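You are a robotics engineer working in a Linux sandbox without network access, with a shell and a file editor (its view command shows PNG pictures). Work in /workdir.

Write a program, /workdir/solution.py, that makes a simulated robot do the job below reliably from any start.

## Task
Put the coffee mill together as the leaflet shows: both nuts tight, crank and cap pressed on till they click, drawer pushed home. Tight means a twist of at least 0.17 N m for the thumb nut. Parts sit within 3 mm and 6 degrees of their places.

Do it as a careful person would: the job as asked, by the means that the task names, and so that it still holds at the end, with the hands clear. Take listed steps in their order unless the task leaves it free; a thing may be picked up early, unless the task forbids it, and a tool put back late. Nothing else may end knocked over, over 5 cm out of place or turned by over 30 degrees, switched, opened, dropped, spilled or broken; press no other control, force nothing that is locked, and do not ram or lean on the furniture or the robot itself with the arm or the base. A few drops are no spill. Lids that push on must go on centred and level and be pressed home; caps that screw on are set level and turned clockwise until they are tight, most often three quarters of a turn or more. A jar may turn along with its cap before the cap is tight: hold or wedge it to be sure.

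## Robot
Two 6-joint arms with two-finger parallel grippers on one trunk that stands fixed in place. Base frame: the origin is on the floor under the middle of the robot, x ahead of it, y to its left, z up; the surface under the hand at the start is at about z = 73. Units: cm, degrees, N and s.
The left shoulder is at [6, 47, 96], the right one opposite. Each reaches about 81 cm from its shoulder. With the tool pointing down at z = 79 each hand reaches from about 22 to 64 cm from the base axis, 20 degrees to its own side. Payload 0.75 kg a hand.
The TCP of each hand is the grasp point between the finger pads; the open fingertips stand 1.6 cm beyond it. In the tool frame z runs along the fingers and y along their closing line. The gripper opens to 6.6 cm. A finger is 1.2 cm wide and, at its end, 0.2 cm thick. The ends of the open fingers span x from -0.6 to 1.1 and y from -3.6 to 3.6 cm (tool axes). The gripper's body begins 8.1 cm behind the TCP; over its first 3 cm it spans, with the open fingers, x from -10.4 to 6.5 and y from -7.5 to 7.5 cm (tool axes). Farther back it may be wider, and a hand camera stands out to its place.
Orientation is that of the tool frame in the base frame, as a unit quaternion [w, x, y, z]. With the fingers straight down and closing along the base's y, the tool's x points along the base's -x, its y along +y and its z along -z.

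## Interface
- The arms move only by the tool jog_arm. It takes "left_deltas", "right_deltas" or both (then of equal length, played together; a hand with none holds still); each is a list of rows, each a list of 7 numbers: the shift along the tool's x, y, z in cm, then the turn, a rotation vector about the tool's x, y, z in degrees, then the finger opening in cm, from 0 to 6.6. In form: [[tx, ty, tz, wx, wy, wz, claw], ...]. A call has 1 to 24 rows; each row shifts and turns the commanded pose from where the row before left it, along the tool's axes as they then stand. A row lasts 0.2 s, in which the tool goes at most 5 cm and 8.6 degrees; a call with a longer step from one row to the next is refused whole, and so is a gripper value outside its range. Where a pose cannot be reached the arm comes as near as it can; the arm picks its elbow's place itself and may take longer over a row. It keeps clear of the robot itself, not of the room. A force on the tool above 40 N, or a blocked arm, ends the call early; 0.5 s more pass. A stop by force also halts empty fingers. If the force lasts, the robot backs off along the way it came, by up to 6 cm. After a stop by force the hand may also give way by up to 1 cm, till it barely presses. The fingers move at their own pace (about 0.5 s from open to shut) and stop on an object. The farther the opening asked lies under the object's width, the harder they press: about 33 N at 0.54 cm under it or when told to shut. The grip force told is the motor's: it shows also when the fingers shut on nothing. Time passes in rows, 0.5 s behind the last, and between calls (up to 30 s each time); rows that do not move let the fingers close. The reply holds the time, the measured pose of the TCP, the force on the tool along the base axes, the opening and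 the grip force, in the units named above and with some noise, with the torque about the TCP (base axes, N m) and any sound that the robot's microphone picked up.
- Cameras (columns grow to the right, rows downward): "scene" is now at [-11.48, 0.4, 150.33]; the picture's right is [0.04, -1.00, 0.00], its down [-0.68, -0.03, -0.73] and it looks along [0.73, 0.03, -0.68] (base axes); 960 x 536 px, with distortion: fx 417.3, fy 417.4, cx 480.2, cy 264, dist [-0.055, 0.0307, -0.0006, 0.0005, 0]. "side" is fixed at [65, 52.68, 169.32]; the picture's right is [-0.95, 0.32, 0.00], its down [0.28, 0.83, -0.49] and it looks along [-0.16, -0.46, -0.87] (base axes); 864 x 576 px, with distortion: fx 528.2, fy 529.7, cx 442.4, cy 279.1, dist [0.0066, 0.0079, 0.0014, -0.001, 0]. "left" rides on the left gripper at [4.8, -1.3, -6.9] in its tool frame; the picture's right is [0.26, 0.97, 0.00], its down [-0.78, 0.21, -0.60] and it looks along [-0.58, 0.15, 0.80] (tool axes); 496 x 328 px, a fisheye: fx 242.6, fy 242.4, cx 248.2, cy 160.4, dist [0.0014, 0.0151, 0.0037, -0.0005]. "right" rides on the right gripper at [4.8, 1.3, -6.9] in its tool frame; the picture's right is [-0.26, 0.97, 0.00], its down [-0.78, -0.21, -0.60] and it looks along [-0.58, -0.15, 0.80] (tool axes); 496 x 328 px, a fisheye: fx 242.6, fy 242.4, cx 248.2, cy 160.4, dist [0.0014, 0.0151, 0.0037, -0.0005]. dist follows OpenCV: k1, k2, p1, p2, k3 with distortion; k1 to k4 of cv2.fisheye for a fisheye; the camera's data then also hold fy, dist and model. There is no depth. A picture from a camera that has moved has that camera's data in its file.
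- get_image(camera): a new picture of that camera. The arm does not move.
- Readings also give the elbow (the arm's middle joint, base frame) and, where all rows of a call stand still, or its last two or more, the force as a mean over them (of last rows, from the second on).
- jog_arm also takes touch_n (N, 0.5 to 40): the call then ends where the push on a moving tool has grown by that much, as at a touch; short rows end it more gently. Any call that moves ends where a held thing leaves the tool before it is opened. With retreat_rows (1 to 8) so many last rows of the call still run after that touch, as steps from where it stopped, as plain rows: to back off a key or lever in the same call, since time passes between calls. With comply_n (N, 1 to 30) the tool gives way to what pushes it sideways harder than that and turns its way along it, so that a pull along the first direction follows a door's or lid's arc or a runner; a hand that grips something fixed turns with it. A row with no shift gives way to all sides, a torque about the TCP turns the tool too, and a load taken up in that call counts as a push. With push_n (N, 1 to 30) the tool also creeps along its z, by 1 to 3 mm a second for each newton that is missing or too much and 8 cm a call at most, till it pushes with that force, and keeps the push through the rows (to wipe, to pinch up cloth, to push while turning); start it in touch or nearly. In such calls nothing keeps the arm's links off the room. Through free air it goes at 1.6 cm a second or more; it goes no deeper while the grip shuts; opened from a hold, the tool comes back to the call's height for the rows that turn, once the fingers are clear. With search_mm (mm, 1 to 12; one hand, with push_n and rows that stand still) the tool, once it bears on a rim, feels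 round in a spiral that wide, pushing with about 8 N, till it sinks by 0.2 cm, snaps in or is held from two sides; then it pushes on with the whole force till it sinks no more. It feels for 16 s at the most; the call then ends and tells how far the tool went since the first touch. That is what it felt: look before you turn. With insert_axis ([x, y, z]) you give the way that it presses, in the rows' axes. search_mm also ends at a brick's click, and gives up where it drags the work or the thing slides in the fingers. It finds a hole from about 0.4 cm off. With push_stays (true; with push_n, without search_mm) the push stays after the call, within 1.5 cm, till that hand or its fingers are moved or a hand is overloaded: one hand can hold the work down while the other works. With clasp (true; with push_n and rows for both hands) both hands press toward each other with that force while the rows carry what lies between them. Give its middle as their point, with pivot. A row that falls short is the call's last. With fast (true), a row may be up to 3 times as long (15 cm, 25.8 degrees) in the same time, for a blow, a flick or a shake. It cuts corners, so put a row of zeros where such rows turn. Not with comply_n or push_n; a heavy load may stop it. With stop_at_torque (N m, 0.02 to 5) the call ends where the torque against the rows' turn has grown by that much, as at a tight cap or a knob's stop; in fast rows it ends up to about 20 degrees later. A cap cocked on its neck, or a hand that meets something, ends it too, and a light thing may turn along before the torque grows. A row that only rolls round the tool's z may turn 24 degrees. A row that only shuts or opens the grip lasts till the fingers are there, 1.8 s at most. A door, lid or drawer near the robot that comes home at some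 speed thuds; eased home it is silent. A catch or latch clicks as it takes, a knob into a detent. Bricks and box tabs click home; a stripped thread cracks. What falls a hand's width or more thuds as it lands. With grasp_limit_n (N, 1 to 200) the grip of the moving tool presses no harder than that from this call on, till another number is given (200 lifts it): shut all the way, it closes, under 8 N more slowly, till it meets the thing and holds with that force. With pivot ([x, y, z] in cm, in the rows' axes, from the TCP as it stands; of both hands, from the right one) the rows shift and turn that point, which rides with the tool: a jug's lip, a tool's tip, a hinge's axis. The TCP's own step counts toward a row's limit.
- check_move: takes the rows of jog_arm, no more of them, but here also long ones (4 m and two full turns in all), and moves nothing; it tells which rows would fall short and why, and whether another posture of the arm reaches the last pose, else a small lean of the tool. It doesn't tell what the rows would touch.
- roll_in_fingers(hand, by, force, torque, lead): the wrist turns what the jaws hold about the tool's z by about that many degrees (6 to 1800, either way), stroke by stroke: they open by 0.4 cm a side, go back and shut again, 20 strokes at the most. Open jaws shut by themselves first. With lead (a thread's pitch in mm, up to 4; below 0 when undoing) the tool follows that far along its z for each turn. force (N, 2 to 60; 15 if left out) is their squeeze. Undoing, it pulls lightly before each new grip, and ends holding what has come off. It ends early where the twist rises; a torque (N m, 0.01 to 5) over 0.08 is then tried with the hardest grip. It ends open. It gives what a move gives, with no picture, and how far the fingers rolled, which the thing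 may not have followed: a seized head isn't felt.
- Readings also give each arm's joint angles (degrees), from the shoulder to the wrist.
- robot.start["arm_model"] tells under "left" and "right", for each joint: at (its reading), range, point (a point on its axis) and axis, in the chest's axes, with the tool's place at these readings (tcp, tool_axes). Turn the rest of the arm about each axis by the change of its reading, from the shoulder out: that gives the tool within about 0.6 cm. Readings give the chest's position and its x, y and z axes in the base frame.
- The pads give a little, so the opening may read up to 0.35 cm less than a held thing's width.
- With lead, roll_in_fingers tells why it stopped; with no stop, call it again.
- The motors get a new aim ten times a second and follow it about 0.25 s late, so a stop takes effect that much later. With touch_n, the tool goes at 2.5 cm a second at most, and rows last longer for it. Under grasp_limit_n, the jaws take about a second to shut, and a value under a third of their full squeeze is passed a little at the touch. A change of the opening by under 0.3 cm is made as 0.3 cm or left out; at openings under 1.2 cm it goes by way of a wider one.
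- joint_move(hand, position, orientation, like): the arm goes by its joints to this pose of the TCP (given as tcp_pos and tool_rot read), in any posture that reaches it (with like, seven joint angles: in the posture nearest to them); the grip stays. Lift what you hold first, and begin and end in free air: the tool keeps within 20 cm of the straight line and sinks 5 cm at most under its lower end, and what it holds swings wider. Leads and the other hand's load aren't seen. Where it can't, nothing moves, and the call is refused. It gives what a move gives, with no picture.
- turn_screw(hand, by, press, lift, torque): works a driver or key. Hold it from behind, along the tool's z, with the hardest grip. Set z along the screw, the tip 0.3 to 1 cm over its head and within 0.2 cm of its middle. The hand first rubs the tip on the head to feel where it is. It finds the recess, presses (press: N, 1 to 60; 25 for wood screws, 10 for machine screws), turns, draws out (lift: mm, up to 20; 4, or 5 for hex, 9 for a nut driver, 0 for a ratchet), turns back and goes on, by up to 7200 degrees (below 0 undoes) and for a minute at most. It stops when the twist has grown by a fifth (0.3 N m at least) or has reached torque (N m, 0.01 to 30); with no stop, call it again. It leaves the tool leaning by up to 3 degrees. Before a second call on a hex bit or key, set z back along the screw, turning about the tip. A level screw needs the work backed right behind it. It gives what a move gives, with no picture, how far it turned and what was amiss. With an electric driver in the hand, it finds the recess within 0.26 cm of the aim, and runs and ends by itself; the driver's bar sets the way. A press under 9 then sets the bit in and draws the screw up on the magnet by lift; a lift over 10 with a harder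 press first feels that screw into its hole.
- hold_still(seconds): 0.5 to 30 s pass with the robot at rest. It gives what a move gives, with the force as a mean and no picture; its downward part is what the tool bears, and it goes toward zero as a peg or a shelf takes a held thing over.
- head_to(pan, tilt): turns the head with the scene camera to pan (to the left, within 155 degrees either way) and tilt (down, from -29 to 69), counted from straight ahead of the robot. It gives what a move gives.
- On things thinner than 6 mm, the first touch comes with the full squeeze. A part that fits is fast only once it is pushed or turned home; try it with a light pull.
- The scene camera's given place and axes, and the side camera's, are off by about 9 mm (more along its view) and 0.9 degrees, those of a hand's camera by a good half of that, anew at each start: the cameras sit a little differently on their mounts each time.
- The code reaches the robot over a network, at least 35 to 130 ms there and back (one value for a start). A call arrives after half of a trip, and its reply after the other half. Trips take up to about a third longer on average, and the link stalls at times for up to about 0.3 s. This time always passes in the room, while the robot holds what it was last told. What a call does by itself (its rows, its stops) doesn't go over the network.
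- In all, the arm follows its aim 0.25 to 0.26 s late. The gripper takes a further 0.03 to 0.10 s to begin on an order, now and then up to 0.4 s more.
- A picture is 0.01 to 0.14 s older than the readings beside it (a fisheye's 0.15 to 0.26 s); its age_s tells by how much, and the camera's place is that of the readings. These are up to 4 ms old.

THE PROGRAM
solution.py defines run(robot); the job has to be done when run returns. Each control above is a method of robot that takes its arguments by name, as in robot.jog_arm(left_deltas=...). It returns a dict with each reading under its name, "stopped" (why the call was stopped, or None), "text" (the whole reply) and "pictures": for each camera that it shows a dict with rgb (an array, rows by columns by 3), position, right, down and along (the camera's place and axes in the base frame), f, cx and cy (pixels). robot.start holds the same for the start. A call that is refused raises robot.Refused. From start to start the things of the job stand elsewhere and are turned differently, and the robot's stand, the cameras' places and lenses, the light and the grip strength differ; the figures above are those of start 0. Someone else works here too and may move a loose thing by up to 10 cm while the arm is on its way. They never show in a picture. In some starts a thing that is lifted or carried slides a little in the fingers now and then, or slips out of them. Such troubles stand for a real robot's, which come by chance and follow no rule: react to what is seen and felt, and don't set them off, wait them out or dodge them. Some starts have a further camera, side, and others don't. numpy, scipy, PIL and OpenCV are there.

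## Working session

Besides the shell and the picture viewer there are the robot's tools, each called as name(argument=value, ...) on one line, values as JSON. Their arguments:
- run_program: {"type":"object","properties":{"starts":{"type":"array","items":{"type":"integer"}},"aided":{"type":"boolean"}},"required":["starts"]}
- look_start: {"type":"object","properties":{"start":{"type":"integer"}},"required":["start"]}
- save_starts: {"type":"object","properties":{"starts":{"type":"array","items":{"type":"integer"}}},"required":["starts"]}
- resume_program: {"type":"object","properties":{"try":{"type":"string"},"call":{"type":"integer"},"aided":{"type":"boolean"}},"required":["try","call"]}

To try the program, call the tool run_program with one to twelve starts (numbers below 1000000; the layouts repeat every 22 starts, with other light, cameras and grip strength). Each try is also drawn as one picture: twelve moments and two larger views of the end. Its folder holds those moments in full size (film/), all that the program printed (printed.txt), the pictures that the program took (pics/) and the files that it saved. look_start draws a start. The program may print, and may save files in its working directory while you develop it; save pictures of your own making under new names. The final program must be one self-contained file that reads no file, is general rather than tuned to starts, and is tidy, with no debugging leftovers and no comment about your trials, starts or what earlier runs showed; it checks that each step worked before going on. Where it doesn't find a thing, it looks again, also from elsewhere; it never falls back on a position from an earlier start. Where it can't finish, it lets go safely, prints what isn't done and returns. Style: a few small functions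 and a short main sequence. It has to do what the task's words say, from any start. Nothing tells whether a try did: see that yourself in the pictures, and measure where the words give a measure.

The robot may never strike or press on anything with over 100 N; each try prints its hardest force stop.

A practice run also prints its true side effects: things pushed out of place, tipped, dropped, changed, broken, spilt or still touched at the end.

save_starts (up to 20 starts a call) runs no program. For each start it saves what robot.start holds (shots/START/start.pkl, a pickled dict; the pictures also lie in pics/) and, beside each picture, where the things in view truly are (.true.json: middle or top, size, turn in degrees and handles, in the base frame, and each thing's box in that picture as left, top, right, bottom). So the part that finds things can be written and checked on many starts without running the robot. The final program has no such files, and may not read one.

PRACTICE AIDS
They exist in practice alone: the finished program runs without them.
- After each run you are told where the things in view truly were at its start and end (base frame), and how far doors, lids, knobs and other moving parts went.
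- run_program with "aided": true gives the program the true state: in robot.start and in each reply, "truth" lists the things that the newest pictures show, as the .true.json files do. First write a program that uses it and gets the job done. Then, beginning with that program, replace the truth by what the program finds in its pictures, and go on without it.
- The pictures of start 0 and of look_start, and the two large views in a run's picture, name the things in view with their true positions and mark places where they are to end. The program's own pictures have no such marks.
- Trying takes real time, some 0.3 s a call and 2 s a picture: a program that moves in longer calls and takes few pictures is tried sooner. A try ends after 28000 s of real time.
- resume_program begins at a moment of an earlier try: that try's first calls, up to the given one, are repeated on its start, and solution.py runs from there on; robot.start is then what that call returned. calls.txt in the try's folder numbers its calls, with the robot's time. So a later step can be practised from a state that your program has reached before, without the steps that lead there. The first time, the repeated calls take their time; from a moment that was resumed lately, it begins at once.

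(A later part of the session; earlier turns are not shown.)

run_program(starts=[0,1,2,3,4,5,6,7,8,9,10], aided=true)

```text
start 0: the program did not end by itself; ended at 174 s after 85 calls; force stops 0; side effects: none; picture: runs/036_start0/film.png
truly, at the start (base frame, cm): burr spindle middle [65.2, 10.2, 79.5], turned -70.0 degrees; burr ring middle [40.7, -2.2, 74.9], turned 144.0 degrees; bean hopper middle [59.3, -12.5, 77.2], turned -173.0 degrees; hopper lid middle [41.8, -26.8, 75.4], turned -149.0 degrees; setting collar middle [50.7, -37.5, 73.6], turned -27.0 degrees; grounds drawer middle [44.7, 13.8, 76.4], turned -93.0 degrees; thumb nut middle [48.7, -13.7, 75.3], turned -56.0 degrees; thumb nut middle [52.2, -25.7, 75.3], turned 2.0 degrees; mill crank middle [58.5, 35.9, 74.8], turned 25.0 degrees; spindle cap middle [63.3, -35.6, 73.9], turned 179.0 degrees; mill box middle [55.5, 0.5, 79.1], turned -90.0 degrees; coffee mill board middle [54.5, 0.5, 73.7], turned -90.0 degrees
truly, at the end (base frame, cm): burr spindle middle [65.2, 10.2, 79.5], turned -70.0 degrees; burr ring middle [40.7, -2.2, 74.9], turned 144.0 degrees; bean hopper middle [59.3, -12.5, 77.2], turned -173.0 degrees; hopper lid middle [41.8, -26.8, 75.4], turned -149.0 degrees; setting collar middle [50.7, -37.5, 73.6], turned -27.0 degrees; grounds drawer middle [44.7, 13.8, 76.4], turned -93.0 degrees; thumb nut middle [48.7, -13.7, 75.3], turned -56.0 degrees; thumb nut middle [52.2, -25.7, 75.3], turned 2.0 degrees; mill crank middle [58.5, 35.9, 74.8], turned 25.0 degrees; spindle cap middle [63.3, -35.6, 73.9], turned 179.0 degrees

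start 1: the program ran to its end; ended at 2739 s after 1591 calls; force stops 0; side effects: none; picture: runs/036_start1/film.png
truly, at the start (base frame, cm): burr spindle middle [62.4, 26.7, 79.5], turned -98.0 degrees; burr ring middle [50.8, 29.4, 75.3], turned 32.0 degrees; bean hopper middle [54.5, -19.5, 77.2], turned 0.0 degrees; hopper lid middle [68.4, -28.9, 74.9], turned 98.0 degrees; setting collar middle [40.6, -19.6, 74.5], turned 63.0 degrees; grounds drawer middle [39.9, 14.0, 76.0], turned 177.0 degrees; thumb nut middle [44.5, -28.2, 75.3], turned -166.0 degrees; thumb nut middle [58.6, -38.0, 75.3], turned 157.0 degrees; mill crank middle [56.9, 33.1, 74.9], turned -75.0 degrees; spindle cap middle [42.7, -32.5, 75.4], turned -120.0 degrees; mill box middle [55.5, -4.5, 79.1], turned -90.0 degrees; coffee mill board middle [54.5, -4.5, 73.7], turned -90.0 degrees
truly, at the end (base frame, cm): burr spindle middle [55.6, -4.4, 87.1], turned -150.0 degrees; burr ring middle [55.7, -4.3, 83.6], turned 51.0 degrees; bean hopper middle [55.7, -4.3, 84.8], turned -47.0 degrees; hopper lid middle [55.7, -4.4, 87.7], turned 109.0 degrees; setting collar middle [55.6, -4.4, 89.2], turned -130.0 degrees; grounds drawer middle [52.9, -4.1, 77.4], turned -92.0 degrees; thumb nut middle [51.4, 0.2, 83.9], turned -106.0 degrees; thumb nut middle [59.9, -8.8, 83.9], turned -99.0 degrees; mill crank middle [55.2, -8.2, 91.5], turned -97.0 degrees; spindle cap middle [55.6, -4.6, 92.0], turned -163.0 degrees
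Setback: the mill crank is not where it was.
Setback: the grounds drawer would not go on.
Setback: the grounds drawer would not go on.
Setback: the grounds drawer does not sit in its place.
Setback: the grounds drawer was not found.
Setback: the grounds drawer was not found.
step 11 Trouble(f"the {part.kind.name} was not found")
<run_path>.Trouble: the grounds drawer was not found

start 2: the program ran to its end; ended at 1483 s after 912 calls; force stops 0; side effects: mill drawer is still touched; picture: runs/036_start2/film.png
truly, at the start (base frame, cm): burr spindle middle [66.4, 23.8, 79.5], turned 142.0 degrees; burr ring middle [52.8, 24.7, 75.3], turned 73.0 degrees; bean hopper middle [54.5, -14.5, 77.2], turned 0.0 degrees; hopper lid middle [67.0, -23.7, 75.4], turned 80.0 degrees; setting collar middle [42.4, -12.7, 75.1], turned -35.0 degrees; grounds drawer middle [39.8, 4.0, 76.1], turned -26.0 degrees; thumb nut middle [53.2, -27.4, 75.3], turned -16.0 degrees; thumb nut middle [62.3, -29.7, 75.3], turned -167.0 degrees; mill crank middle [55.3, 38.6, 74.6], turned -14.0 degrees; spindle cap middle [49.6, -9.0, 75.4], turned -130.0 degrees; mill box middle [55.5, 0.5, 79.1], turned -90.0 degrees; coffee mill board middle [54.5, 0.5, 73.7], turned -90.0 degrees
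truly, at the end (base frame, cm): burr spindle middle [56.0, -0.2, 87.1], turned 113.0 degrees; burr ring middle [56.1, -0.1, 83.6], turned -37.0 degrees; bean hopper middle [56.0, -0.1, 84.8], turned -45.0 degrees; hopper lid middle [56.0, -0.2, 87.7], turned 48.0 degrees; setting collar middle [56.0, -0.3, 89.2], turned -119.0 degrees; grounds drawer middle [42.6, -0.7, 81.9], turned -91.0 degrees; thumb nut middle [51.6, 4.4, 83.9], turned -69.0 degrees; thumb nut middle [60.3, -4.5, 83.9], turned -169.0 degrees; mill crank middle [55.9, -4.0, 91.5], turned -92.0 degrees; spindle cap middle [56.0, -0.3, 92.0], turned -76.0 degrees; mill box middle [56.0, -0.1, 79.1], turned -90.0 degrees; coffee mill board middle [54.5, 0.5, 73.7], turned -90.0 degrees
Setback: the grounds drawer would not go on.
step 11 .name} sits badly in the fingers")
<run_path>.Trouble: the grounds drawer sits badly in the fingers

start 3: the program ran to its end; ended at 879 s after 478 calls; force stops 0; side effects: none; picture: runs/036_start3/film.png
truly, at the start (base frame, cm): burr spindle middle [65.2, 13.4, 79.5], turned -159.0 degrees; burr ring middle [41.6, 13.7, 75.3], turned 161.0 degrees; bean hopper middle [51.0, -22.5, 77.2], turned 166.0 degrees; hopper lid middle [62.5, -45.5, 74.9], turned 142.0 degrees; setting collar middle [66.8, -19.7, 75.1], turned 59.0 degrees; grounds drawer middle [41.7, -6.2, 76.4], turned 1.0 degrees; thumb nut middle [45.4, -39.9, 75.3], turned -77.0 degrees; thumb nut middle [61.5, -32.2, 75.3], turned 45.0 degrees; mill crank middle [58.4, 20.7, 75.6], turned 95.0 degrees; spindle cap middle [55.1, -38.9, 75.4], turned -163.0 degrees; mill box middle [55.5, -9.5, 79.1], turned -90.0 degrees; coffee mill board middle [54.5, -9.5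, 73.7], turned -90.0 degrees
truly, at the end (base frame, cm): burr spindle middle [55.5, -9.5, 87.1], turned 158.0 degrees; burr ring middle [55.5, -9.5, 83.6], turned -152.0 degrees; bean hopper middle [55.5, -9.4, 84.8], turned 135.0 degrees; hopper lid middle [62.5, -45.5, 74.9], turned 142.0 degrees; setting collar middle [66.8, -19.7, 75.1], turned 59.0 degrees; grounds drawer middle [41.7, -6.1, 76.4], turned 1.0 degrees; thumb nut middle [45.4, -39.9, 75.3], turned -77.0 degrees; thumb nut middle [51.1, -5.1, 83.9], turned -24.0 degrees; mill crank middle [58.4, 20.7, 75.6], turned 95.0 degrees; spindle cap middle [55.1, -38.9, 75.4], turned -163.0 degrees
Setback: the fingers missed the burr ring.
Setback: no free way for the right arm.
Setback: no free way for the right arm.
Setback: no free way for the right arm.
Setback: no free way for the right arm.
Setback: no free way for the right arm.
step 5 se Trouble(f"no free way for the {arm.side} arm")
<run_path>.Trouble: no free way for the right arm

start 4: the program ran to its end; ended at 1609 s after 975 calls; force stops 0; side effects: none; picture: runs/036_start4/film.png
truly, at the start (base frame, cm): burr spindle middle [63.1, 30.9, 79.5], turned -25.0 degrees; burr ring middle [52.4, 17.1, 75.3], turned 165.0 degrees; bean hopper middle [54.5, -14.5, 77.2], turned 0.0 degrees; hopper lid middle [65.4, -22.4, 75.4], turned 101.0 degrees; setting collar middle [53.6, -29.9, 75.1], turned -69.0 degrees; grounds drawer middle [40.2, 12.3, 76.2], turned 136.0 degrees; thumb nut middle [43.9, -8.5, 75.3], turned -15.0 degrees; thumb nut middle [42.8, -22.9, 75.3], turned 58.0 degrees; mill crank middle [53.8, 26.0, 75.6], turned 140.0 degrees; spindle cap middle [43.8, -4.3, 75.4], turned -162.0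 degrees; mill box middle [55.5, 0.5, 79.1], turned -90.0 degrees; coffee mill board middle [54.5, 0.5, 73.7], turned -90.0 degrees
truly, at the end (base frame, cm): burr spindle middle [55.5, 0.6, 87.1], turned 23.0 degrees; burr ring middle [55.5, 0.6, 83.6], turned -159.0 degrees; bean hopper middle [55.5, 0.6, 84.8], turned -45.0 degrees; hopper lid middle [55.5, 0.6, 87.7], turned 110.0 degrees; setting collar middle [55.5, 0.6, 89.2], turned -139.0 degrees; grounds drawer middle [40.1, 12.3, 76.2], turned 136.0 degrees; thumb nut middle [51.1, 4.9, 83.9], turned -95.0 degrees; thumb nut middle [59.9, -3.9, 83.9], turned 170.0 degrees; mill crank middle [30.0, -3.5, 74.6], turned 1.0 degrees; spindle cap middle [43.8, -4.3, 75.4], turned -162.0 degrees
Setback: the mill crank sits badly in the fingers.
Setback: the mill crank did not click.
Setback: the mill crank sits badly in the fingers.
Setback: the mill crank sits badly in the fingers.
Setback: the mill crank sits badly in the fingers.
step 9 kind.name} sits badly in the fingers")
<run_path>.Trouble: the mill crank sits badly in the fingers

start 5: the program ran to its end; ended at 1991 s after 1209 calls; force stops 0; side effects: none; picture: runs/036_start5/film.png
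truly, at the start (base frame, cm): burr spindle middle [55.7, 34.1, 79.5], turned -9.0 degrees; burr ring middle [40.7, 19.6, 74.9], turned -65.0 degrees; bean hopper middle [39.6, -17.9, 76.6], turned -78.0 degrees; hopper lid middle [64.7, -29.5, 75.4], turned 37.0 degrees; setting collar middle [42.6, -33.3, 75.1], turned -156.0 degrees; grounds drawer middle [51.4, 13.4, 76.4], turned -90.0 degrees; thumb nut middle [45.9, -6.4, 75.3], turned -33.0 degrees; thumb nut middle [57.2, -30.0, 75.3], turned -128.0 degrees; mill crank middle [53.4, 28.2, 75.6], turned -164.0 degrees; spindle cap middle [67.2, -14.6, 75.4], turned -165.0 degrees; mill box middle [55.5, 0.5, 79.1], turned -90.0 degrees; coffee mill board middle [54.5, 0.5, 73.7], turned -90.0 degrees
truly, at the end (base frame, cm): burr spindle middle [55.5, 0.5, 87.1], turned 43.0 degrees; burr ring middle [55.5, 0.5, 83.6], turned 103.0 degrees; bean hopper middle [55.5, 0.6, 84.8], turned 134.0 degrees; hopper lid middle [55.5, 0.6, 87.7], turned -17.0 degrees; setting collar middle [55.5, 0.6, 89.2], turned 138.0 degrees; grounds drawer middle [51.4, 13.4, 76.4], turned -90.0 degrees; thumb nut middle [59.9, -3.9, 83.9], turned 67.0 degrees; thumb nut middle [51.2, 5.0, 83.9], turned -167.0 degrees; mill crank middle [32.1, 0.0, 74.6], turned -2.0 degrees; spindle cap middle [67.2, -14.6, 75.4], turned -165.0 degrees
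Setback: the right arm was stopped: stopped in row 8 (right hand): the held thing left the tool; the commanded pose is now the measured one.
Setback: the mill crank did not click.
Setback: the mill crank sits badly in the fingers.
Setback: the mill crank sits badly in the fingers.
Setback: the mill crank sits badly in the fingers.
Setback: the mill crank did not click.
step 9 ise Trouble(f"the {part.kind.name} did not click")
<run_path>.Trouble: the mill crank did not click

start 6: the program ran to its end; ended at 1792 s after 1146 calls; force stops 0; side effects: none; picture: runs/036_start6/film.png
truly, at the start (base frame, cm): burr spindle middle [61.7, 28.5, 79.5], turned 180.0 degrees; burr ring middle [42.0, 5.0, 75.3], turned 9.0 degrees; bean hopper middle [57.9, -13.9, 77.2], turned -6.0 degrees; hopper lid middle [64.5, -34.2, 75.4], turned -72.0 degrees; setting collar middle [40.4, -4.0, 74.4], turned -97.0 degrees; grounds drawer middle [53.1, 19.9, 76.4], turned 106.0 degrees; thumb nut middle [49.5, -26.2, 75.3], turned -137.0 degrees; thumb nut middle [65.3, -23.2, 75.3], turned 35.0 degrees; mill crank middle [53.7, 30.0, 76.1], turned 0.0 degrees; spindle cap middle [47.7, -15.9, 75.4], turned -110.0 degrees; mill box middle [55.5, 0.5, 79.1], turned -90.0 degrees; coffee mill board middle [54.5, 0.5, 73.7], turned -90.0 degrees
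truly, at the end (base frame, cm): burr spindle middle [55.5, 0.4, 87.1], turned -134.0 degrees; burr ring middle [55.5, 0.5, 83.6], turned -61.0 degrees; bean hopper middle [55.5, 0.5, 84.8], turned -45.0 degrees; hopper lid middle [55.5, 0.4, 87.7], turned -124.0 degrees; setting collar middle [55.5, 0.4, 89.2], turned -179.0 degrees; grounds drawer middle [52.7, 0.6, 77.4], turned -90.0 degrees; thumb nut middle [51.1, 4.9, 83.9], turned 144.0 degrees; thumb nut middle [59.9, -3.9, 83.9], turned 125.0 degrees; mill crank middle [55.4, -3.4, 91.5], turned -91.0 degrees; spindle cap middle [55.5, 0.3, 92.0], turned -84.0 degrees
Setback: no free way for the left arm.
done

start 7: the program ran to its end; ended at 2574 s after 1421 calls; force stops 0; side effects: none; picture: runs/036_start7/film.png
truly, at the start (base frame, cm): burr spindle middle [59.3, 32.4, 78.0], turned -7.0 degrees; burr ring middle [45.3, 21.1, 75.3], turned -176.0 degrees; bean hopper middle [54.5, -19.5, 77.2], turned 0.0 degrees; hopper lid middle [68.4, -32.2, 74.9], turned -63.0 degrees; setting collar middle [48.8, -37.4, 75.1], turned 96.0 degrees; grounds drawer middle [40.1, 10.7, 76.1], turned -133.0 degrees; thumb nut middle [67.1, -20.8, 75.3], turned -102.0 degrees; thumb nut middle [37.9, -15.5, 73.8], turned -91.0 degrees; mill crank middle [58.6, 21.0, 75.6], turned 86.0 degrees; spindle cap middle [59.0, -34.9, 75.4], turned -142.0 degrees; mill box middle [55.5, -4.5, 79.1], turned -90.0 degrees; coffee mill board middle [54.5, -4.5, 73.7], turned -90.0 degrees
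truly, at the end (base frame, cm): burr spindle middle [55.5, -4.7, 87.1], turned 30.0 degrees; burr ring middle [55.5, -4.5, 83.6], turned -132.0 degrees; bean hopper middle [55.5, -4.6, 84.8], turned -45.0 degrees; hopper lid middle [55.5, -4.6, 87.7], turned -44.0 degrees; setting collar middle [55.6, -4.7, 89.2], turned 71.0 degrees; grounds drawer middle [52.7, -4.5, 77.4], turned -90.0 degrees; thumb nut middle [51.1, -0.2, 83.9], turned -141.0 degrees; thumb nut middle [59.9, -9.0, 83.9], turned 78.0 degrees; mill crank middle [55.5, -8.5, 91.5], turned -90.0 degrees; spindle cap middle [55.6, -4.8, 92.0], turned 148.0 degrees
Setback: the grounds drawer does not sit in its place.
Setback: the grounds drawer was not found.
Setback: the grounds drawer was not found.
Setback: the grounds drawer was not found.
Setback: the grounds drawer was not found.
step 11 Trouble(f"the {part.kind.name} was not found")
<run_path>.Trouble: the grounds drawer was not found

start 8: the program ran to its end; ended at 807 s after 426 calls; force stops 0; side effects: none; picture: runs/036_start8/film.png
truly, at the start (base frame, cm): burr spindle middle [60.3, 25.4, 79.5], turned 105.0 degrees; burr ring middle [40.5, 19.9, 74.8], turned -160.0 degrees; bean hopper middle [54.0, -10.3, 77.2], turned 179.0 degrees; hopper lid middle [67.4, -17.0, 75.3], turned -158.0 degrees; setting collar middle [53.7, -26.8, 75.1], turned -90.0 degrees; grounds drawer middle [42.3, 0.3, 76.4], turned -10.0 degrees; thumb nut middle [40.4, -14.8, 74.0], turned 87.0 degrees; thumb nut middle [52.3, -37.9, 73.8], turned 120.0 degrees; mill crank middle [51.3, 37.7, 75.6], turned 89.0 degrees; spindle cap middle [43.7, -26.5, 75.4], turned -40.0 degrees; mill box middle [55.5, 0.5, 79.1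], turned -90.0 degrees; coffee mill board middle [54.5, 0.5, 73.7], turned -90.0 degrees
truly, at the end (base frame, cm): burr spindle middle [55.5, 0.4, 87.1], turned 100.0 degrees; burr ring middle [55.5, 0.5, 83.6], turned -89.0 degrees; bean hopper middle [55.5, 0.6, 84.8], turned 135.0 degrees; hopper lid middle [67.4, -17.0, 75.3], turned -158.0 degrees; setting collar middle [53.7, -26.8, 75.1], turned -90.0 degrees; grounds drawer middle [42.3, 0.3, 76.4], turned -10.0 degrees; thumb nut middle [40.4, -14.8, 74.0], turned 87.0 degrees; thumb nut middle [52.3, -37.9, 73.8], turned 120.0 degrees; mill crank middle [51.3, 37.7, 75.6], turned 89.0 degrees; spindle cap middle [43.7, -26.5, 75.4], turned -40.0 degrees
Setback: no free way for the right arm.
Setback: no free way for the right arm.
Setback: no free way for the right arm.
Setback: no free way for the right arm.
Setback: no free way for the right arm.
step 3 se Trouble(f"no free way for the {arm.side} arm")
<run_path>.Trouble: no free way for the right arm

start 9: the program ran to its end; ended at 1087 s after 652 calls; force stops 0; side effects: mill crank is still touched; picture: runs/036_start9/film.png
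truly, at the start (base frame, cm): burr spindle middle [65.5, 24.0, 79.5], turned 1.0 degrees; burr ring middle [51.4, 6.1, 75.3], turned -105.0 degrees; bean hopper middle [54.5, -19.5, 77.2], turned 0.0 degrees; hopper lid middle [42.0, -24.4, 75.4], turned -27.0 degrees; setting collar middle [42.7, -37.8, 75.1], turned -78.0 degrees; grounds drawer middle [42.1, 18.6, 76.4], turned 167.0 degrees; thumb nut middle [42.3, -6.9, 75.3], turned -63.0 degrees; thumb nut middle [64.0, -35.4, 75.3], turned -116.0 degrees; mill crank middle [54.6, 27.8, 75.4], turned -59.0 degrees; spindle cap middle [63.9, -27.9, 75.4], turned 104.0 degrees; mill box middle [55.5, -4.5, 79.1], turned -90.0 degrees; coffee mill board middle [54.5, -4.5, 73.7], turned -90.0 degrees
truly, at the end (base frame, cm): burr spindle middle [55.5, -4.7, 87.1], turned 40.0 degrees; burr ring middle [55.4, -4.7, 83.6], turned -68.0 degrees; bean hopper middle [55.5, -4.6, 84.8], turned -45.0 degrees; hopper lid middle [55.5, -4.6, 87.7], turned 100.0 degrees; setting collar middle [55.5, -4.6, 89.2], turned -118.0 degrees; grounds drawer middle [42.1, 18.6, 76.4], turned 167.0 degrees; thumb nut middle [59.8, -9.0, 83.9], turned 16.0 degrees; thumb nut middle [51.1, -0.2, 83.9], turned -167.0 degrees; mill crank middle [54.8, 27.5, 83.2], turned -60.0 degrees; spindle cap middle [63.9, -27.9, 75.4], turned 104.0 degrees; coffee mill leaflet middle [79.8, 12.2, 86.3], turned -90.0 degrees; mill box middle [55.4, -4.6, 79.1], turned -90.0 degrees; coffee mill board middle [54.5, -4.5, 73.7], turned -90.0 degrees
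Setback: the mill crank sits badly in the fingers.
step 9 kind.name} sits badly in the fingers")
<run_path>.Trouble: the mill crank sits badly in the fingers

start 10: the program ran to its end; ended at 679 s after 368 calls; force stops 0; side effects: mill nut1 is still touched; picture: runs/036_start10/film.png
truly, at the start (base frame, cm): burr spindle middle [58.2, 34.5, 79.5], turned -148.0 degrees; burr ring middle [43.9, 29.2, 75.3], turned -117.0 degrees; bean hopper middle [40.8, -19.5, 77.1], turned -17.0 degrees; hopper lid middle [58.7, -33.6, 75.4], turned -87.0 degrees; setting collar middle [50.2, -36.1, 74.5], turned 87.0 degrees; grounds drawer middle [41.1, 1.8, 76.4], turned 102.0 degrees; thumb nut middle [43.2, -8.8, 75.3], turned -93.0 degrees; thumb nut middle [68.5, -18.9, 74.0], turned -39.0 degrees; mill crank middle [55.5, 21.0, 75.6], turned -102.0 degrees; spindle cap middle [42.4, -27.5, 75.4], turned -179.0 degrees; mill box middle [55.5, 0.5, 79.1], turned -90.0 degrees; coffee mill board middle [54.5, 0.5, 73.7], turned -90.0 degrees; coffee mill leaflet middle [79.6, 19.1, 86.3], turned -92.0 degrees
truly, at the end (base frame, cm): burr spindle middle [55.6, 0.5, 87.1], turned -92.0 degrees; burr ring middle [55.5, 0.5, 83.6], turned -177.0 degrees; bean hopper middle [55.6, 0.6, 84.8], turned -45.0 degrees; hopper lid middle [58.7, -33.6, 75.4], turned -87.0 degrees; setting collar middle [50.2, -36.1, 74.5], turned 87.0 degrees; grounds drawer middle [41.1, 1.8, 76.4], turned 102.0 degrees; thumb nut middle [43.2, -8.8, 75.3], turned -93.0 degrees; thumb nut middle [68.1, -19.4, 81.4], turned -39.0 degrees; mill crank middle [55.5, 21.0, 75.6], turned -102.0 degrees; spindle cap middle [42.4, -27.5, 75.4], turned -179.0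 degrees; mill box middle [55.5, 0.5, 79.1], turned -90.0 degrees; coffee mill board middle [54.5, 0.5, 73.7], turned -90.0 degrees; coffee mill leaflet middle [79.6, 19.1, 86.3], turned -92.0 degrees
Setback: the thumb nut sits badly in the fingers.
step 3 .kind.name} sits badly in the fingers")
<run_path>.Trouble: the thumb nut sits badly in the fingers
```

```bash
cd /workdir; free -m; cat /sys/fs/cgroup/memory.max 2>/dev/null; tail -c 600 runs/036_start0/printed.txt; tail -3 runs/036_start0/log.txt | cut -c1-200; ls runs/036_start0 | head -20; for i in 1 3 6 7; do tail -1 runs/036_start$i/log.txt | cut -c1-30; grep -h "CHECKPOINT" runs/036_start$i/log.txt | awk '{printf "%s:%s/%s/%s ", $5,$1,$2,$3} END {print ""}'; done; cat lg.sh
```

```text
               total        used        free      shared  buff/cache   available
Mem:            3984         362        3503          13         353        3622
Swap:              0           0           0
  81  139   21    followed right q [30. 17. 87. 33. 77. 34.] miss [-0.07  0.08 -0.16  0.28  0.3  -0.16] [-0.02  0.03  0.07]
  83  141   21    jog r 14 claw 6.6  pos [33.25, -40.18, 103.65] F [7.5, 1.5, 2.3] M [0.13, -0.19, -0.03] gap 6.6 0.0 
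  83  141   21    followed right q [ 13. -14. 110.   1.  85.  15.] miss [ 0.49 -0.26 -0.02 -0.21  0.5   0.62] [-0.24  0.11  0.14]
calls.txt
film
film.png
log.txt
pics
printed.txt
solution.py

0:86/518/61 1:158/604/65 2:243/708/71 3:328/814/77 4:434/1009/102 5:434/1009/102 6:499/1088/108 7:499/1088/108 8:587/1187/115 9:666/1296/124 10:801/1483/139 11:860/1560/146 

0:88/524/59 1:147/597/63 2:264/747/72 3:345/865/79 4:409/958/85 5:409/958/85 
1146 1916  151    followed rig
0:83/514/57 1:158/615/61 2:237/715/67 3:323/827/74 4:388/926/81 5:388/926/81 6:455/1022/86 7:455/1022/86 8:541/1123/94 9:625/1226/102 10:698/1335/108 11:766/1436/116 12:1142/1912/151 

0:84/516/58 1:145/621/63 2:261/799/87 3:341/912/94 4:402/1004/100 5:402/1004/100 6:513/1130/111 7:513/1130/111 8:615/1257/120 9:693/1366/128 10:853/1563/143 11:919/1656/149 
#!/bin/bash
# lg.sh run pattern-from [n]
grep -v "jog\|followed\|study" runs/$1/log.txt | grep -v '^  File\|^    [a-z~^]\|^     *[~^]' | sed -n "/$2/,\$p" | cut -c1-${4:-205} | head -${3:-40}
```

```bash
cd /workdir; for i in 3 8 10; do echo == $i; grep -v "   jog\|   followed\|  found" runs/036_start$i/log.txt | grep -B6 -A3 -m2 "TROUBLE" | cut -c1-210; grep -A30 Traceback runs/036_start$i/log.txt | grep "File" | tail -8 | awk '{printf "%s ", $NF} END {print ""}'; done
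```

```text
== 3
 147  597   63 CHECKPOINT 1 call 147
 147  597   63 > locate 
 160  617   65   identify burr ring True sup 0.76 [41.62 13.88 74.6 ] tilt 0.3@17 yaw -164.4 true [-13.9  23.2   0.8] tilt 0 yaw 161.0 err [0.13 0.1  0.04]
 160  617   65 > fetch 
 161  621   65 > pick right burr ring tilt 60 az 40 v depth 0.90
 173  632   66   eased False 4 [-0.1   0.01 -1.19] left [ 0.06 -0.15 -0.64 -0.51  0.34 -0.17]
 176  634   66 TROUBLE in pick the fingers missed the burr ring
 176  634   66 TROUBLE in fetch the fingers missed the burr ring
 176  634   66 > recover 
 181  638   66 > locate 
 188  649   67   identify burr ring True sup 0.78 [41.64 13.87 74.63] tilt 0.3@24 yaw -93.9 true [-13.9  23.2   0.8] tilt 0 yaw 161.0 err [0.14 0.08 0.06]
run persist build_in g fetch g pick travel 
== 8
 356  893   90   sits bean hopper True [-0.    0.11  0.09  0.02 -0.02  0.01] sup 0.72 463 true [ 0.   0.1 10.3] tilt 0 yaw 135.0 err [-0.    0.01  0.09]
 356  893   90 CHECKPOINT 3 call 356
 356  893   90 > locate 
 370  914   91   identify thumb nut True sup 0.70 [ 52.48 -38.3   74.41] tilt 179.3@-31 yaw 82.2 true [ -3.2 -38.4  -0.7] tilt 180 yaw 120.0 err [-0.    0.04 -0.16]
 370  914   91 > fetch 
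 370  922   94 > pick right thumb nut tilt 53 az 106 v depth 0.45
 371  925   94 TROUBLE in pick no free way for the right arm
 371  925   94 TROUBLE in fetch no free way for the right arm
 371  925   94 > recover 
 374  931   95 > locate 
 383  943   96   identify thumb nut True sup 0.68 [ 52.51 -38.32  74.41] tilt 179.6@-27 yaw -67.2 true [ -3.2 -38.4  -0.7] tilt 180 yaw 120.0 err [ 0.03  0.02 -0.17]
run persist build_in g fetch g pick travel 
== 10
 351  886   93   identify thumb nut True sup 0.72 [ 67.9  -19.38  73.11] tilt 41.6@-2 yaw -136.3 true [ 13.  -19.4  -0.5] tilt 42 yaw -39.0 err [ 0.03  0.03 -0.02]
 351  886   93 > fetch 
 351  888   94 > pick right thumb nut tilt 37 az 41 v depth 0.45
 362  898   94   eased True 4 [-0.16  0.02 -1.01] left [ 0.04 -0.1  -0.06 -0.24  0.01 -0.12]
 365  902   94   study thumb nut sup 0.56 moved [-0.07 -0.05  0.    0.01  0.72 -0.04] gap 2.35
 365  902   94 > insert 
 365  902   94 TROUBLE in insert the thumb nut sits badly in the fingers
 365  902   94 > recover 
 368  905   94 > set_down 
 368  905   94 TROUBLE in set_down the thumb nut sits badly in the fingers
 368  905   94 TROUBLE in recover the thumb nut sits badly in the fingers
 368  905   94 Traceback (most recent call last):
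  File "solution.py", line 1657, in persist
hand_for run persist g recover g set_down hand_for 
```

```bash
cd /workdir; for i in 4 5 9; do echo == $i; ./lg.sh 036_start$i "CHECKPOINT 9 " 200 | grep -v "> locate\|> fetch\|  found\|eased\|TROUBLE in fetch" | cut -c1-5,16-215 | head -$([ $i = 9 ] && echo 9 || echo 38); done
```

```text
== 4
 596 CHECKPOINT 9 call 596
 609   identify mill crank True sup 0.55 [55.79 21.6  75.45] tilt 87.3@50 yaw 139.5 true [-1.7 25.5  1.1] tilt 85 yaw 140.0 err [ 0.07 -0.09 -0.08]
 609 > pick left mill crank tilt 45 az -130 ^ depth 0.45
 624 > set_down 
 636 > let_go 
 648   identify mill crank True sup 0.71 [26.83 -1.86 72.84] tilt 1.4@-83 yaw -26.4 true [-25.1  -3.9   0.1] tilt 0 yaw -26.0 err [ 0.05  0.17 -0.16]
 648 > pick right mill crank tilt 37 az 137 ^ depth 0.45
 669 > insert 
 669 TROUBLE in insert the mill crank sits badly in the fingers
 669 > recover 
 672 > set_down 
 679 > let_go 
 693   identify mill crank True sup 0.65 [26.31 -3.71 72.79] tilt 1.7@-57 yaw 0.7 true [-25.3  -3.9   0.1] tilt 0 yaw 1.0 err [ 0.15  0.05 -0.23]
 693 > pick right mill crank tilt 37 az 164 ^ depth 0.45
 713 > insert 
 716 > pass_gate 2.33
 722   measure mill crank off [-0.14 -0.09  3.73 -0.09  1.68 -0.62] sup 0.52 box 0.59 lean [0.67 0.48] mill [-0.05  0.    0.25] true [-0.1 -3.8 20.6] tilt 1 yaw -91.0 err [ 0.06 -0.16  0.03]
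 729   measure mill crank off [ 0.01 -0.    2.63  0.12 -0.81  0.13] sup 0.52 box 0.59 lean [0.61 0.52] mill [-0.05 -0.01  0.21] true [ 0.  -3.7 19.5] tilt 1 yaw -90.0 err [ 0.1  -0.17  0.01]
 737   measure mill crank off [-0.03 -0.14  1.63 -0.3   0.62  0.06] sup 0.51 box 0.60 lean [0.13 0.1 ] mill [-0.09 -0.04  0.29] true [-0.1 -3.8 18.5] tilt 1 yaw -90.0 err [ 0.1  -0.12  0.04]
 739   measure mill crank off [-0.06 -0.18  1.63 -0.46  1.    0.26] sup 0.52 box 0.58 lean [ 0.16 -0.13] mill [-0.09 -0.05  0.22] true [-0.1 -3.8 18.6] tilt 1 yaw -90.0 err [ 0.09 -0.13 -0.05]
 746   measure mill crank off [ 0.06  0.07  0.3  -0.57 -0.1   0.23] sup 0.51 box 0.61 lean [-0.29  0.19] mill [-0.06 -0.04  0.24] true [-0.1 -3.6 17.2] tilt 1 yaw -90.0 err [ 0.17 -0.08  0.03]
 746 > press_home 
 773   measure mill crank off [ 0.11  0.11  0.32  1.86 -1.45  0.36] sup 0.49 box 0.61 lean [-0.    0.82] mill [-0.04 -0.01  0.28] true [ 0.1 -3.5 17.3] tilt 0 yaw -90.0 err [-0.01 -0.21 -0.21]
 802   measure mill crank off [ 0.08  0.11  0.3   2.47 -0.91  0.7 ] sup 0.49 box 0.58 lean [0.19 0.78] mill [-0.04  0.01  0.32] true [ 0.1 -3.6 17.2] tilt 0 yaw -89.0 err [ 0.   -0.13 -0.18]
 831   measure mill crank off [0.04 0.04 0.33 0.15 0.36 1.53] sup 0.54 box 0.60 lean [0.12 0.43] mill [-0.03 -0.    0.24] true [ 0.1 -3.6 17.2] tilt 0 yaw -89.0 err [ 0.05 -0.14  0.01]
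 833 TROUBLE in press_home the mill crank did not click
 833 > recover 
 839 > set_down 
 845 > let_go 
 856   identify mill crank True sup 0.72 [26.24 -3.72 72.81] tilt 1.3@-49 yaw 2.2 true [-25.4  -3.9   0.1] tilt 0 yaw 3.0 err [ 0.09  0.33 -0.2 ]
 856 > pick right mill crank tilt 37 az 166 ^ depth 0.45
 875 > insert 
 875 TROUBLE in insert the mill crank sits badly in the fingers
 875 > recover 
 878 > set_down 
 886 > let_go 
 897   identify mill crank True sup 0.66 [26.24 -3.69 72.84] tilt 1.7@-67 yaw -0.1 true [-25.3  -4.    0.1] tilt 0 yaw 0.0 err [-0.01  0.29 -0.16]
 897 > pick right mill crank tilt 37 az 163 ^ depth 0.45
== 5
 704 CHECKPOINT 9 call 704
 714   identify mill crank True sup 0.50 [57.37 27.59 74.62] tilt 93.7@105 yaw -164.9 true [-2.1 27.7  1.1] tilt 85 yaw -164.0 err [-0.09  0.11 -0.35]
 714 > pick left mill crank tilt 46 az -77 ^ depth 0.45
 729 > set_down 
 739 > let_go 
 753   identify mill crank True sup 0.69 [28.78  1.96 72.25] tilt 1.3@-87 yaw -30.8 true [-23.1  -0.7   0.1] tilt 0 yaw -31.0 err [-0.18  0.19 -0.21]
 753 > pick right mill crank tilt 37 az 133 ^ depth 0.45
 767 > insert 
 770 > pass_gate 2.33
 776   measure mill crank off [-0.11 -0.15  3.83  1.46  2.54 -0.44] sup 0.49 box 0.50 lean [0.21 0.2 ] mill [ 0.02 -0.09 -0.33] true [-0.1 -3.9 20.8] tilt 2 yaw -91.0 err [ 0.06 -0.08 -0.17]
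 780   measure mill crank off [-0.01 -0.14  2.66 -1.42  1.3   0.1 ] sup 0.50 box 0.49 lean [0.11 0.37] mill [ 0.03 -0.07 -0.35] true [ 0.  -3.8 19.7] tilt 3 yaw -90.0 err [ 0.09 -0.09 -0.06]
 788   measure mill crank off [-0.05 -0.12  1.77 -0.74 -0.34  0.48] sup 0.51 box 0.50 lean [0.04 0.65] mill [ 0.03 -0.08 -0.32] true [ 0.  -3.8 18.7] tilt 2 yaw -91.0 err [ 0.09 -0.07  0.01]
 790   measure mill crank off [ 0.09 -0.12  1.81 -0.85 -0.45  0.56] sup 0.53 box 0.49 lean [0.37 0.99] mill [ 0.03 -0.09 -0.31] true [ 0.  -3.8 18.7] tilt 2 yaw -91.0 err [ 0.11 -0.06  0.05]
 799   measure mill crank off [ 0.    0.14  0.27  1.88  1.6  -0.95] sup 0.55 box 0.51 lean [-0.01  0.56] mill [ 0.03 -0.08 -0.41] true [-0.1 -3.6 17.2] tilt 1 yaw -91.0 err [ 0.08 -0.08 -0.16]
 799 > press_home 
 826   measure mill crank off [ 0.1   0.16  0.53  2.69  1.34 -0.42] sup 0.52 box 0.52 lean [0.06 0.91] mill [ 0.04 -0.05 -0.27] true [ 0.  -3.6 17.4] tilt 1 yaw -91.0 err [ 0.1  -0.08 -0.16]
 855   measure mill crank off [ 0.06  0.15  0.59  2.93 -0.19  1.04] sup 0.50 box 0.51 lean [-0.34  0.52] mill [ 0.05 -0.03 -0.24] true [ 0.1 -3.5 17.5] tilt 2 yaw -90.0 err [ 0.02 -0.2  -0.22]
 884   measure mill crank off [-0.11  0.21  0.34  2.43  0.98  1.29] sup 0.55 box 0.52 lean [-0.54 -0.24] mill [ 0.03 -0.02 -0.34] true [-0.1 -3.4 17.3] tilt 2 yaw -89.0 err [ 0.11 -0.23 -0.23]
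 889 TROUBLE in press_home the mill crank did not click
 889 > recover 
 897 > set_down 
 903 > let_go 
 915   identify mill crank True sup 0.63 [27.98 -0.09 72.34] tilt 2.0@78 yaw 3.8 true [-23.4   0.    0.1] tilt 0 yaw 4.0 err [-0.19 -0.39 -0.11]
 916 > pick right mill crank tilt 36 az 172 ^ depth 0.45
 936 > insert 
 936 TROUBLE in insert the mill crank sits badly in the fingers
 936 > recover 
 939 > set_down 
 946 > let_go 
 961   identify mill crank True sup 0.65 [27.94 -0.11 72.34] tilt 1.7@58 yaw -0.9 true [-23.4  -0.4   0.1] tilt 0 yaw -1.0 err [-0.21 -0.33 -0.13]
 962 > pick right mill crank tilt 37 az 166 ^ depth 0.45
 976 > insert 
 976 TROUBLE in insert the mill crank sits badly in the fingers
 976 > recover 
 979 > set_down 
 987 > let_go 
1001   identify mill crank True sup 0.67 [27.87  0.02 72.3 ] tilt 1.1@60 yaw -0.6 true [-23.5  -0.3   0.1] tilt 0 yaw 0.0 err [-0.18 -0.3  -0.15]
1003 > pick right mill crank tilt 36 az 166 ^ depth 0.45
== 9
 621 CHECKPOINT 9 call 621
 635   identify mill crank True sup 0.54 [55.26 31.23 74.98] tilt 83.5@-151 yaw -60.1 true [-0.8 32.4  0.9] tilt 85 yaw -59.0 err [-0.25  0.17 -0.12]
 635 > pick left mill crank tilt 24 az 20 ^ depth 0.45
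 649 > set_down 
 649 TROUBLE in set_down the mill crank sits badly in the fingers
 649 > recover 
 652 > set_down 
 652 TROUBLE in set_down the mill crank sits badly in the fingers
 652 TROUBLE in recover the mill crank sits badly in the fingers
```

```bash
cd /workdir; for i in 4 6 7; do echo == $i; sed -n '/CHECKPOINT 9 /,$p' runs/036_start$i/log.txt | sed -n '/> press_home/,/measure\|let_go/p' | head -28| cut -c1-5,16-190 | awk 'NR%2==1'; done; for i in 1 2 4 5 6 7; do grep "pick.*crank" runs/036_start$i/log.txt | cut -c16- | tr '\n' ';'; echo; done;  sed -n '/CHECKPOINT 9 /,$p' runs/036_start9/log.txt | grep -v "followed" | sed -n '/> pick/,/TROUBLE/p' | cut -c1-5,16-190
```

```text
== 4
 746 > press_home 
 748    jog r 1 claw 0.0  pos [55.35, -0.18, 92.14] F [-14.2, -10.7, 1.2] M [0.3, -0.03, -0.09] gap 1.89 32.6 
 750    jog r 1 claw 0.0  pos [55.44, -0.03, 92.12] F [6.5, 5.3, 9.7] M [-0.13, 0.34, 0.18] gap 1.89 33.3 
 752    jog r 1 claw 0.0  pos [55.37, -0.26, 92.1] F [-10.1, -6.0, 7.8] M [0.34, -0.03, -0.15] gap 1.89 33.1 
 754    jog r 1 claw 0.0  pos [55.45, -0.12, 92.07] F [-5.9, -5.1, 10.5] M [-0.06, 0.4, 0.13] gap 1.89 33.0 
 756    jog r 1 claw 0.0  pos [55.44, -0.16, 92.05] F [-10.3, -7.8, 11.9] M [0.36, 0.05, -0.07] gap 1.89 32.5 
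 758    jog r 1 claw 0.0  pos [55.49, -0.12, 92.02] F [-2.1, -0.8, 16.3] M [0.35, 0.14, -0.02] gap 1.89 33.3 
 760    jog r 1 claw 0.0  pos [55.42, -0.18, 91.97] F [4.4, 4.6, 17.2] M [-0.05, 0.3, 0.09] gap 1.89 33.0 
 762    jog r 1 claw 0.0  pos [55.47, -0.14, 91.9] F [-1.9, -0.8, 18.0] M [0.21, -0.11, -0.05] gap 1.93 32.8 
 764    jog r 1 claw 0.0  pos [55.46, -0.16, 91.87] F [-4.7, -2.5, 20.4] M [0.49, -0.02, -0.15] gap 1.89 32.5 
 766    jog r 1 claw 0.0  pos [55.38, -0.19, 91.85] F [-13.4, -8.5, 19.7] M [0.54, 0.05, -0.17] gap 1.89 32.7 
 768    jog r 1 claw 0.0  pos [55.52, -0.1, 91.81] F [10.1, 6.5, 31.2] M [-0.09, 0.47, 0.22] gap 1.93 32.8 
 770    jog r 1 claw 0.0  pos [55.48, -0.15, 91.83] F [-8.5, -4.6, 23.8] M [0.53, 0.05, -0.16] gap 1.93 32.8 
 772   study mill crank sup 0.54 moved [ 0.08 -0.   -0.09 -0.19  1.85 -0.34] gap 1.89
== 6
 680 > press_home 
 682    jog l 1 claw 0.0  pos [54.57, 0.03, 91.51] F [5.0, -3.5, 10.8] M [0.17, 0.23, -0.06] gap 1.85 32.7 
 684    jog l 1 claw 0.0  pos [54.46, 0.12, 91.52] F [5.7, -4.5, 9.8] M [-0.3, -0.25, 0.11] gap 1.85 33.5 
 686    jog l 1 claw 0.0  pos [54.42, 0.17, 91.52] F [-0.8, 0.5, 11.8] M [-0.39, -0.17, 0.14] gap 1.85 32.7 
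 688    jog l 1 claw 0.0  pos [54.46, 0.16, 91.5] F [-1.7, 1.8, 16.6] M [0.16, 0.3, -0.11] gap 1.85 32.7 
 690    jog l 1 claw 0.0  pos [54.48, 0.13, 91.48] F [1.8, 1.1, 17.4] M [-0.26, 0.09, 0.01] gap 1.85 33.2 
 692    jog l 1 claw 0.0  pos [54.45, 0.22, 91.39] F [0.7, 0.2, 18.9] M [-0.38, -0.11, 0.09] gap 1.85 32.8 !!['heard: snap']
 693 > let_go 
 758    jog r 1 claw 0.0  pos [54.09, 1.34, 93.46] F [2.0, 4.3, 7.6] M [-0.14, 0.02, -0.15] gap 1.67 33.0 
 760    jog r 1 claw 0.0  pos [54.07, 1.34, 93.35] F [4.9, 6.5, 11.7] M [-0.13, 0.06, -0.16] gap 1.67 32.9 !!['heard: snap']
 761 > let_go 
== 7
 833 > press_home 
 835    jog r 1 claw 0.0  pos [55.35, -5.34, 91.83] F [9.8, 5.7, 10.3] M [-0.15, 0.42, 0.17] gap 1.85 30.9 
 837    jog r 1 claw 0.0  pos [55.29, -5.31, 91.81] F [-12.0, -6.3, 5.0] M [0.36, 0.06, -0.18] gap 1.85 30.7 
 839    jog r 1 claw 0.0  pos [55.38, -5.3, 91.78] F [7.5, 4.8, 14.4] M [-0.07, 0.44, 0.2] gap 1.88 30.9 
 841    jog r 1 claw 0.0  pos [55.4, -5.4, 91.77] F [-5.7, -2.2, 11.2] M [0.23, -0.16, -0.08] gap 1.88 31.0 
 843    jog r 1 claw 0.0  pos [55.36, -5.43, 91.76] F [-3.1, -1.7, 14.0] M [0.4, -0.03, -0.18] gap 1.85 31.3 
 845    jog r 1 claw 0.0  pos [55.33, -5.41, 91.75] F [-8.1, -5.0, 17.1] M [0.33, 0.24, 0.05] gap 1.85 31.4 
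 847    jog r 1 claw 0.0  pos [55.41, -5.34, 91.61] F [7.0, 3.2, 22.2] M [-0.01, 0.24, 0.12] gap 1.88 31.0 !!['heard: snap']
 848 > let_go 
 911    jog r 1 claw 0.0  pos [54.21, -4.03, 92.99] F [2.2, 3.2, 7.3] M [-0.14, 0.03, -0.22] gap 1.68 30.8 
 913    jog r 1 claw 0.0  pos [54.22, -4.06, 92.86] F [0.9, 1.0, 10.1] M [-0.2, -0.08, -0.07] gap 1.68 31.1 !!['heard: snap']
 914 > let_go 
> pick left mill crank tilt 31 az -130 v depth 0.45;TROUBLE in pick the mill crank is not where it was;> pick left mill crank tilt 39 az -0 ^ depth 0.90;> pick right mill crank tilt 31 az 148 ^ depth 0.45;
> pick left mill crank tilt 42 az 18 v depth 0.45;
> pick left mill crank tilt 45 az -130 ^ depth 0.45;> pick right mill crank tilt 37 az 137 ^ depth 0.45;> pick right mill crank tilt 37 az 164 ^ depth 0.45;> pick right mill crank tilt 37 az 166 ^ depth 0.45;> pick right mill crank tilt 37 az 163 ^ depth 0.45;> pick right mill crank tilt 37 az 164 ^ depth 0.45;
> pick left mill crank tilt 46 az -77 ^ depth 0.45;> pick right mill crank tilt 37 az 133 ^ depth 0.45;> pick right mill crank tilt 36 az 172 ^ depth 0.45;> pick right mill crank tilt 37 az 166 ^ depth 0.45;> pick right mill crank tilt 36 az 166 ^ depth 0.45;> pick right mill crank tilt 37 az 165 ^ depth 0.45;
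> pick left mill crank tilt 41 az 30 v depth 0.45;
> pick left mill crank tilt 25 az -2 v depth 0.45;> pick right mill crank tilt 42 az 91 ^ depth 0.45;> pick right mill crank tilt 37 az 92 ^ depth 0.45;
 635 > pick left mill crank tilt 24 az 20 ^ depth 0.45
 636    jog l 2 claw 3.82  pos [51.7, 25.94, 82.4] F [-5.5, 2.3, 2.1] M [0.1, 0.09, 0.07] gap 3.79 0.0 
 637    jog l 24 claw 3.82  pos [54.2, 24.73, 82.47] F [3.7, -2.7, 0.8] M [0.08, 0.2, 0.14] gap 3.79 0.1 
 638    jog l 10 claw 3.82  pos [54.96, 24.03, 82.53] F [4.9, -3.5, 1.0] M [0.06, 0.19, 0.16] gap 3.79 0.1 
 639    jog l 4 claw 3.82  pos [54.97, 23.92, 81.16] F [-3.2, 2.3, 3.3] M [0.11, 0.22, 0.13] gap 3.79 0.1 
 641    jog l 8 claw 3.82  pos [56.22, 24.37, 77.26] F [-8.8, 4.6, 4.1] M [0.09, 0.18, 0.17] gap 3.79 0.1 
 643    jog l 1 claw 3.82  pos [56.4, 24.42, 77.08] F [-9.1, 5.9, 3.5] M [-0.23, -0.09, -0.05] gap 3.79 0.0 
 644    jog l 1 claw 3.82  pos [56.39, 24.46, 76.83] F [-8.8, 5.7, 3.3] M [-0.06, -0.13, -0.11] gap 3.79 0.1 
 645    jog l 1 claw 3.82  pos [56.35, 24.45, 76.59] F [-6.7, 4.1, 3.7] M [0.07, 0.13, 0.09] gap 3.79 0.0 
 646    jog l 1 claw 3.82  pos [56.32, 24.45, 76.44] F [-7.9, 5.8, 4.0] M [0.03, 0.1, 0.07] gap 3.79 0.0 
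 646   eased True 4 [-0.06  0.1  -0.99] left [ 0.01 -0.07 -0.07  0.05 -0.1  -0.28]
 647    jog l 2 claw 0.0  pos [56.44, 24.36, 76.44] F [-4.2, 2.8, 3.2] M [0.06, 0.19, 0.07] gap 2.25 30.0 
 648    jog l 6 claw 0.0  pos [56.3, 24.36, 80.02] F [0.6, 0.3, -5.9] M [-0.1, -0.18, -0.13] gap 2.25 29.7 
 649   study mill crank sup 0.53 moved [ 0.37  0.02 -0.45 -0.32 10.8   0.6 ] gap 2.25
 649 > set_down 
 649 TROUBLE in set_down the mill crank sits badly in the fingers
```

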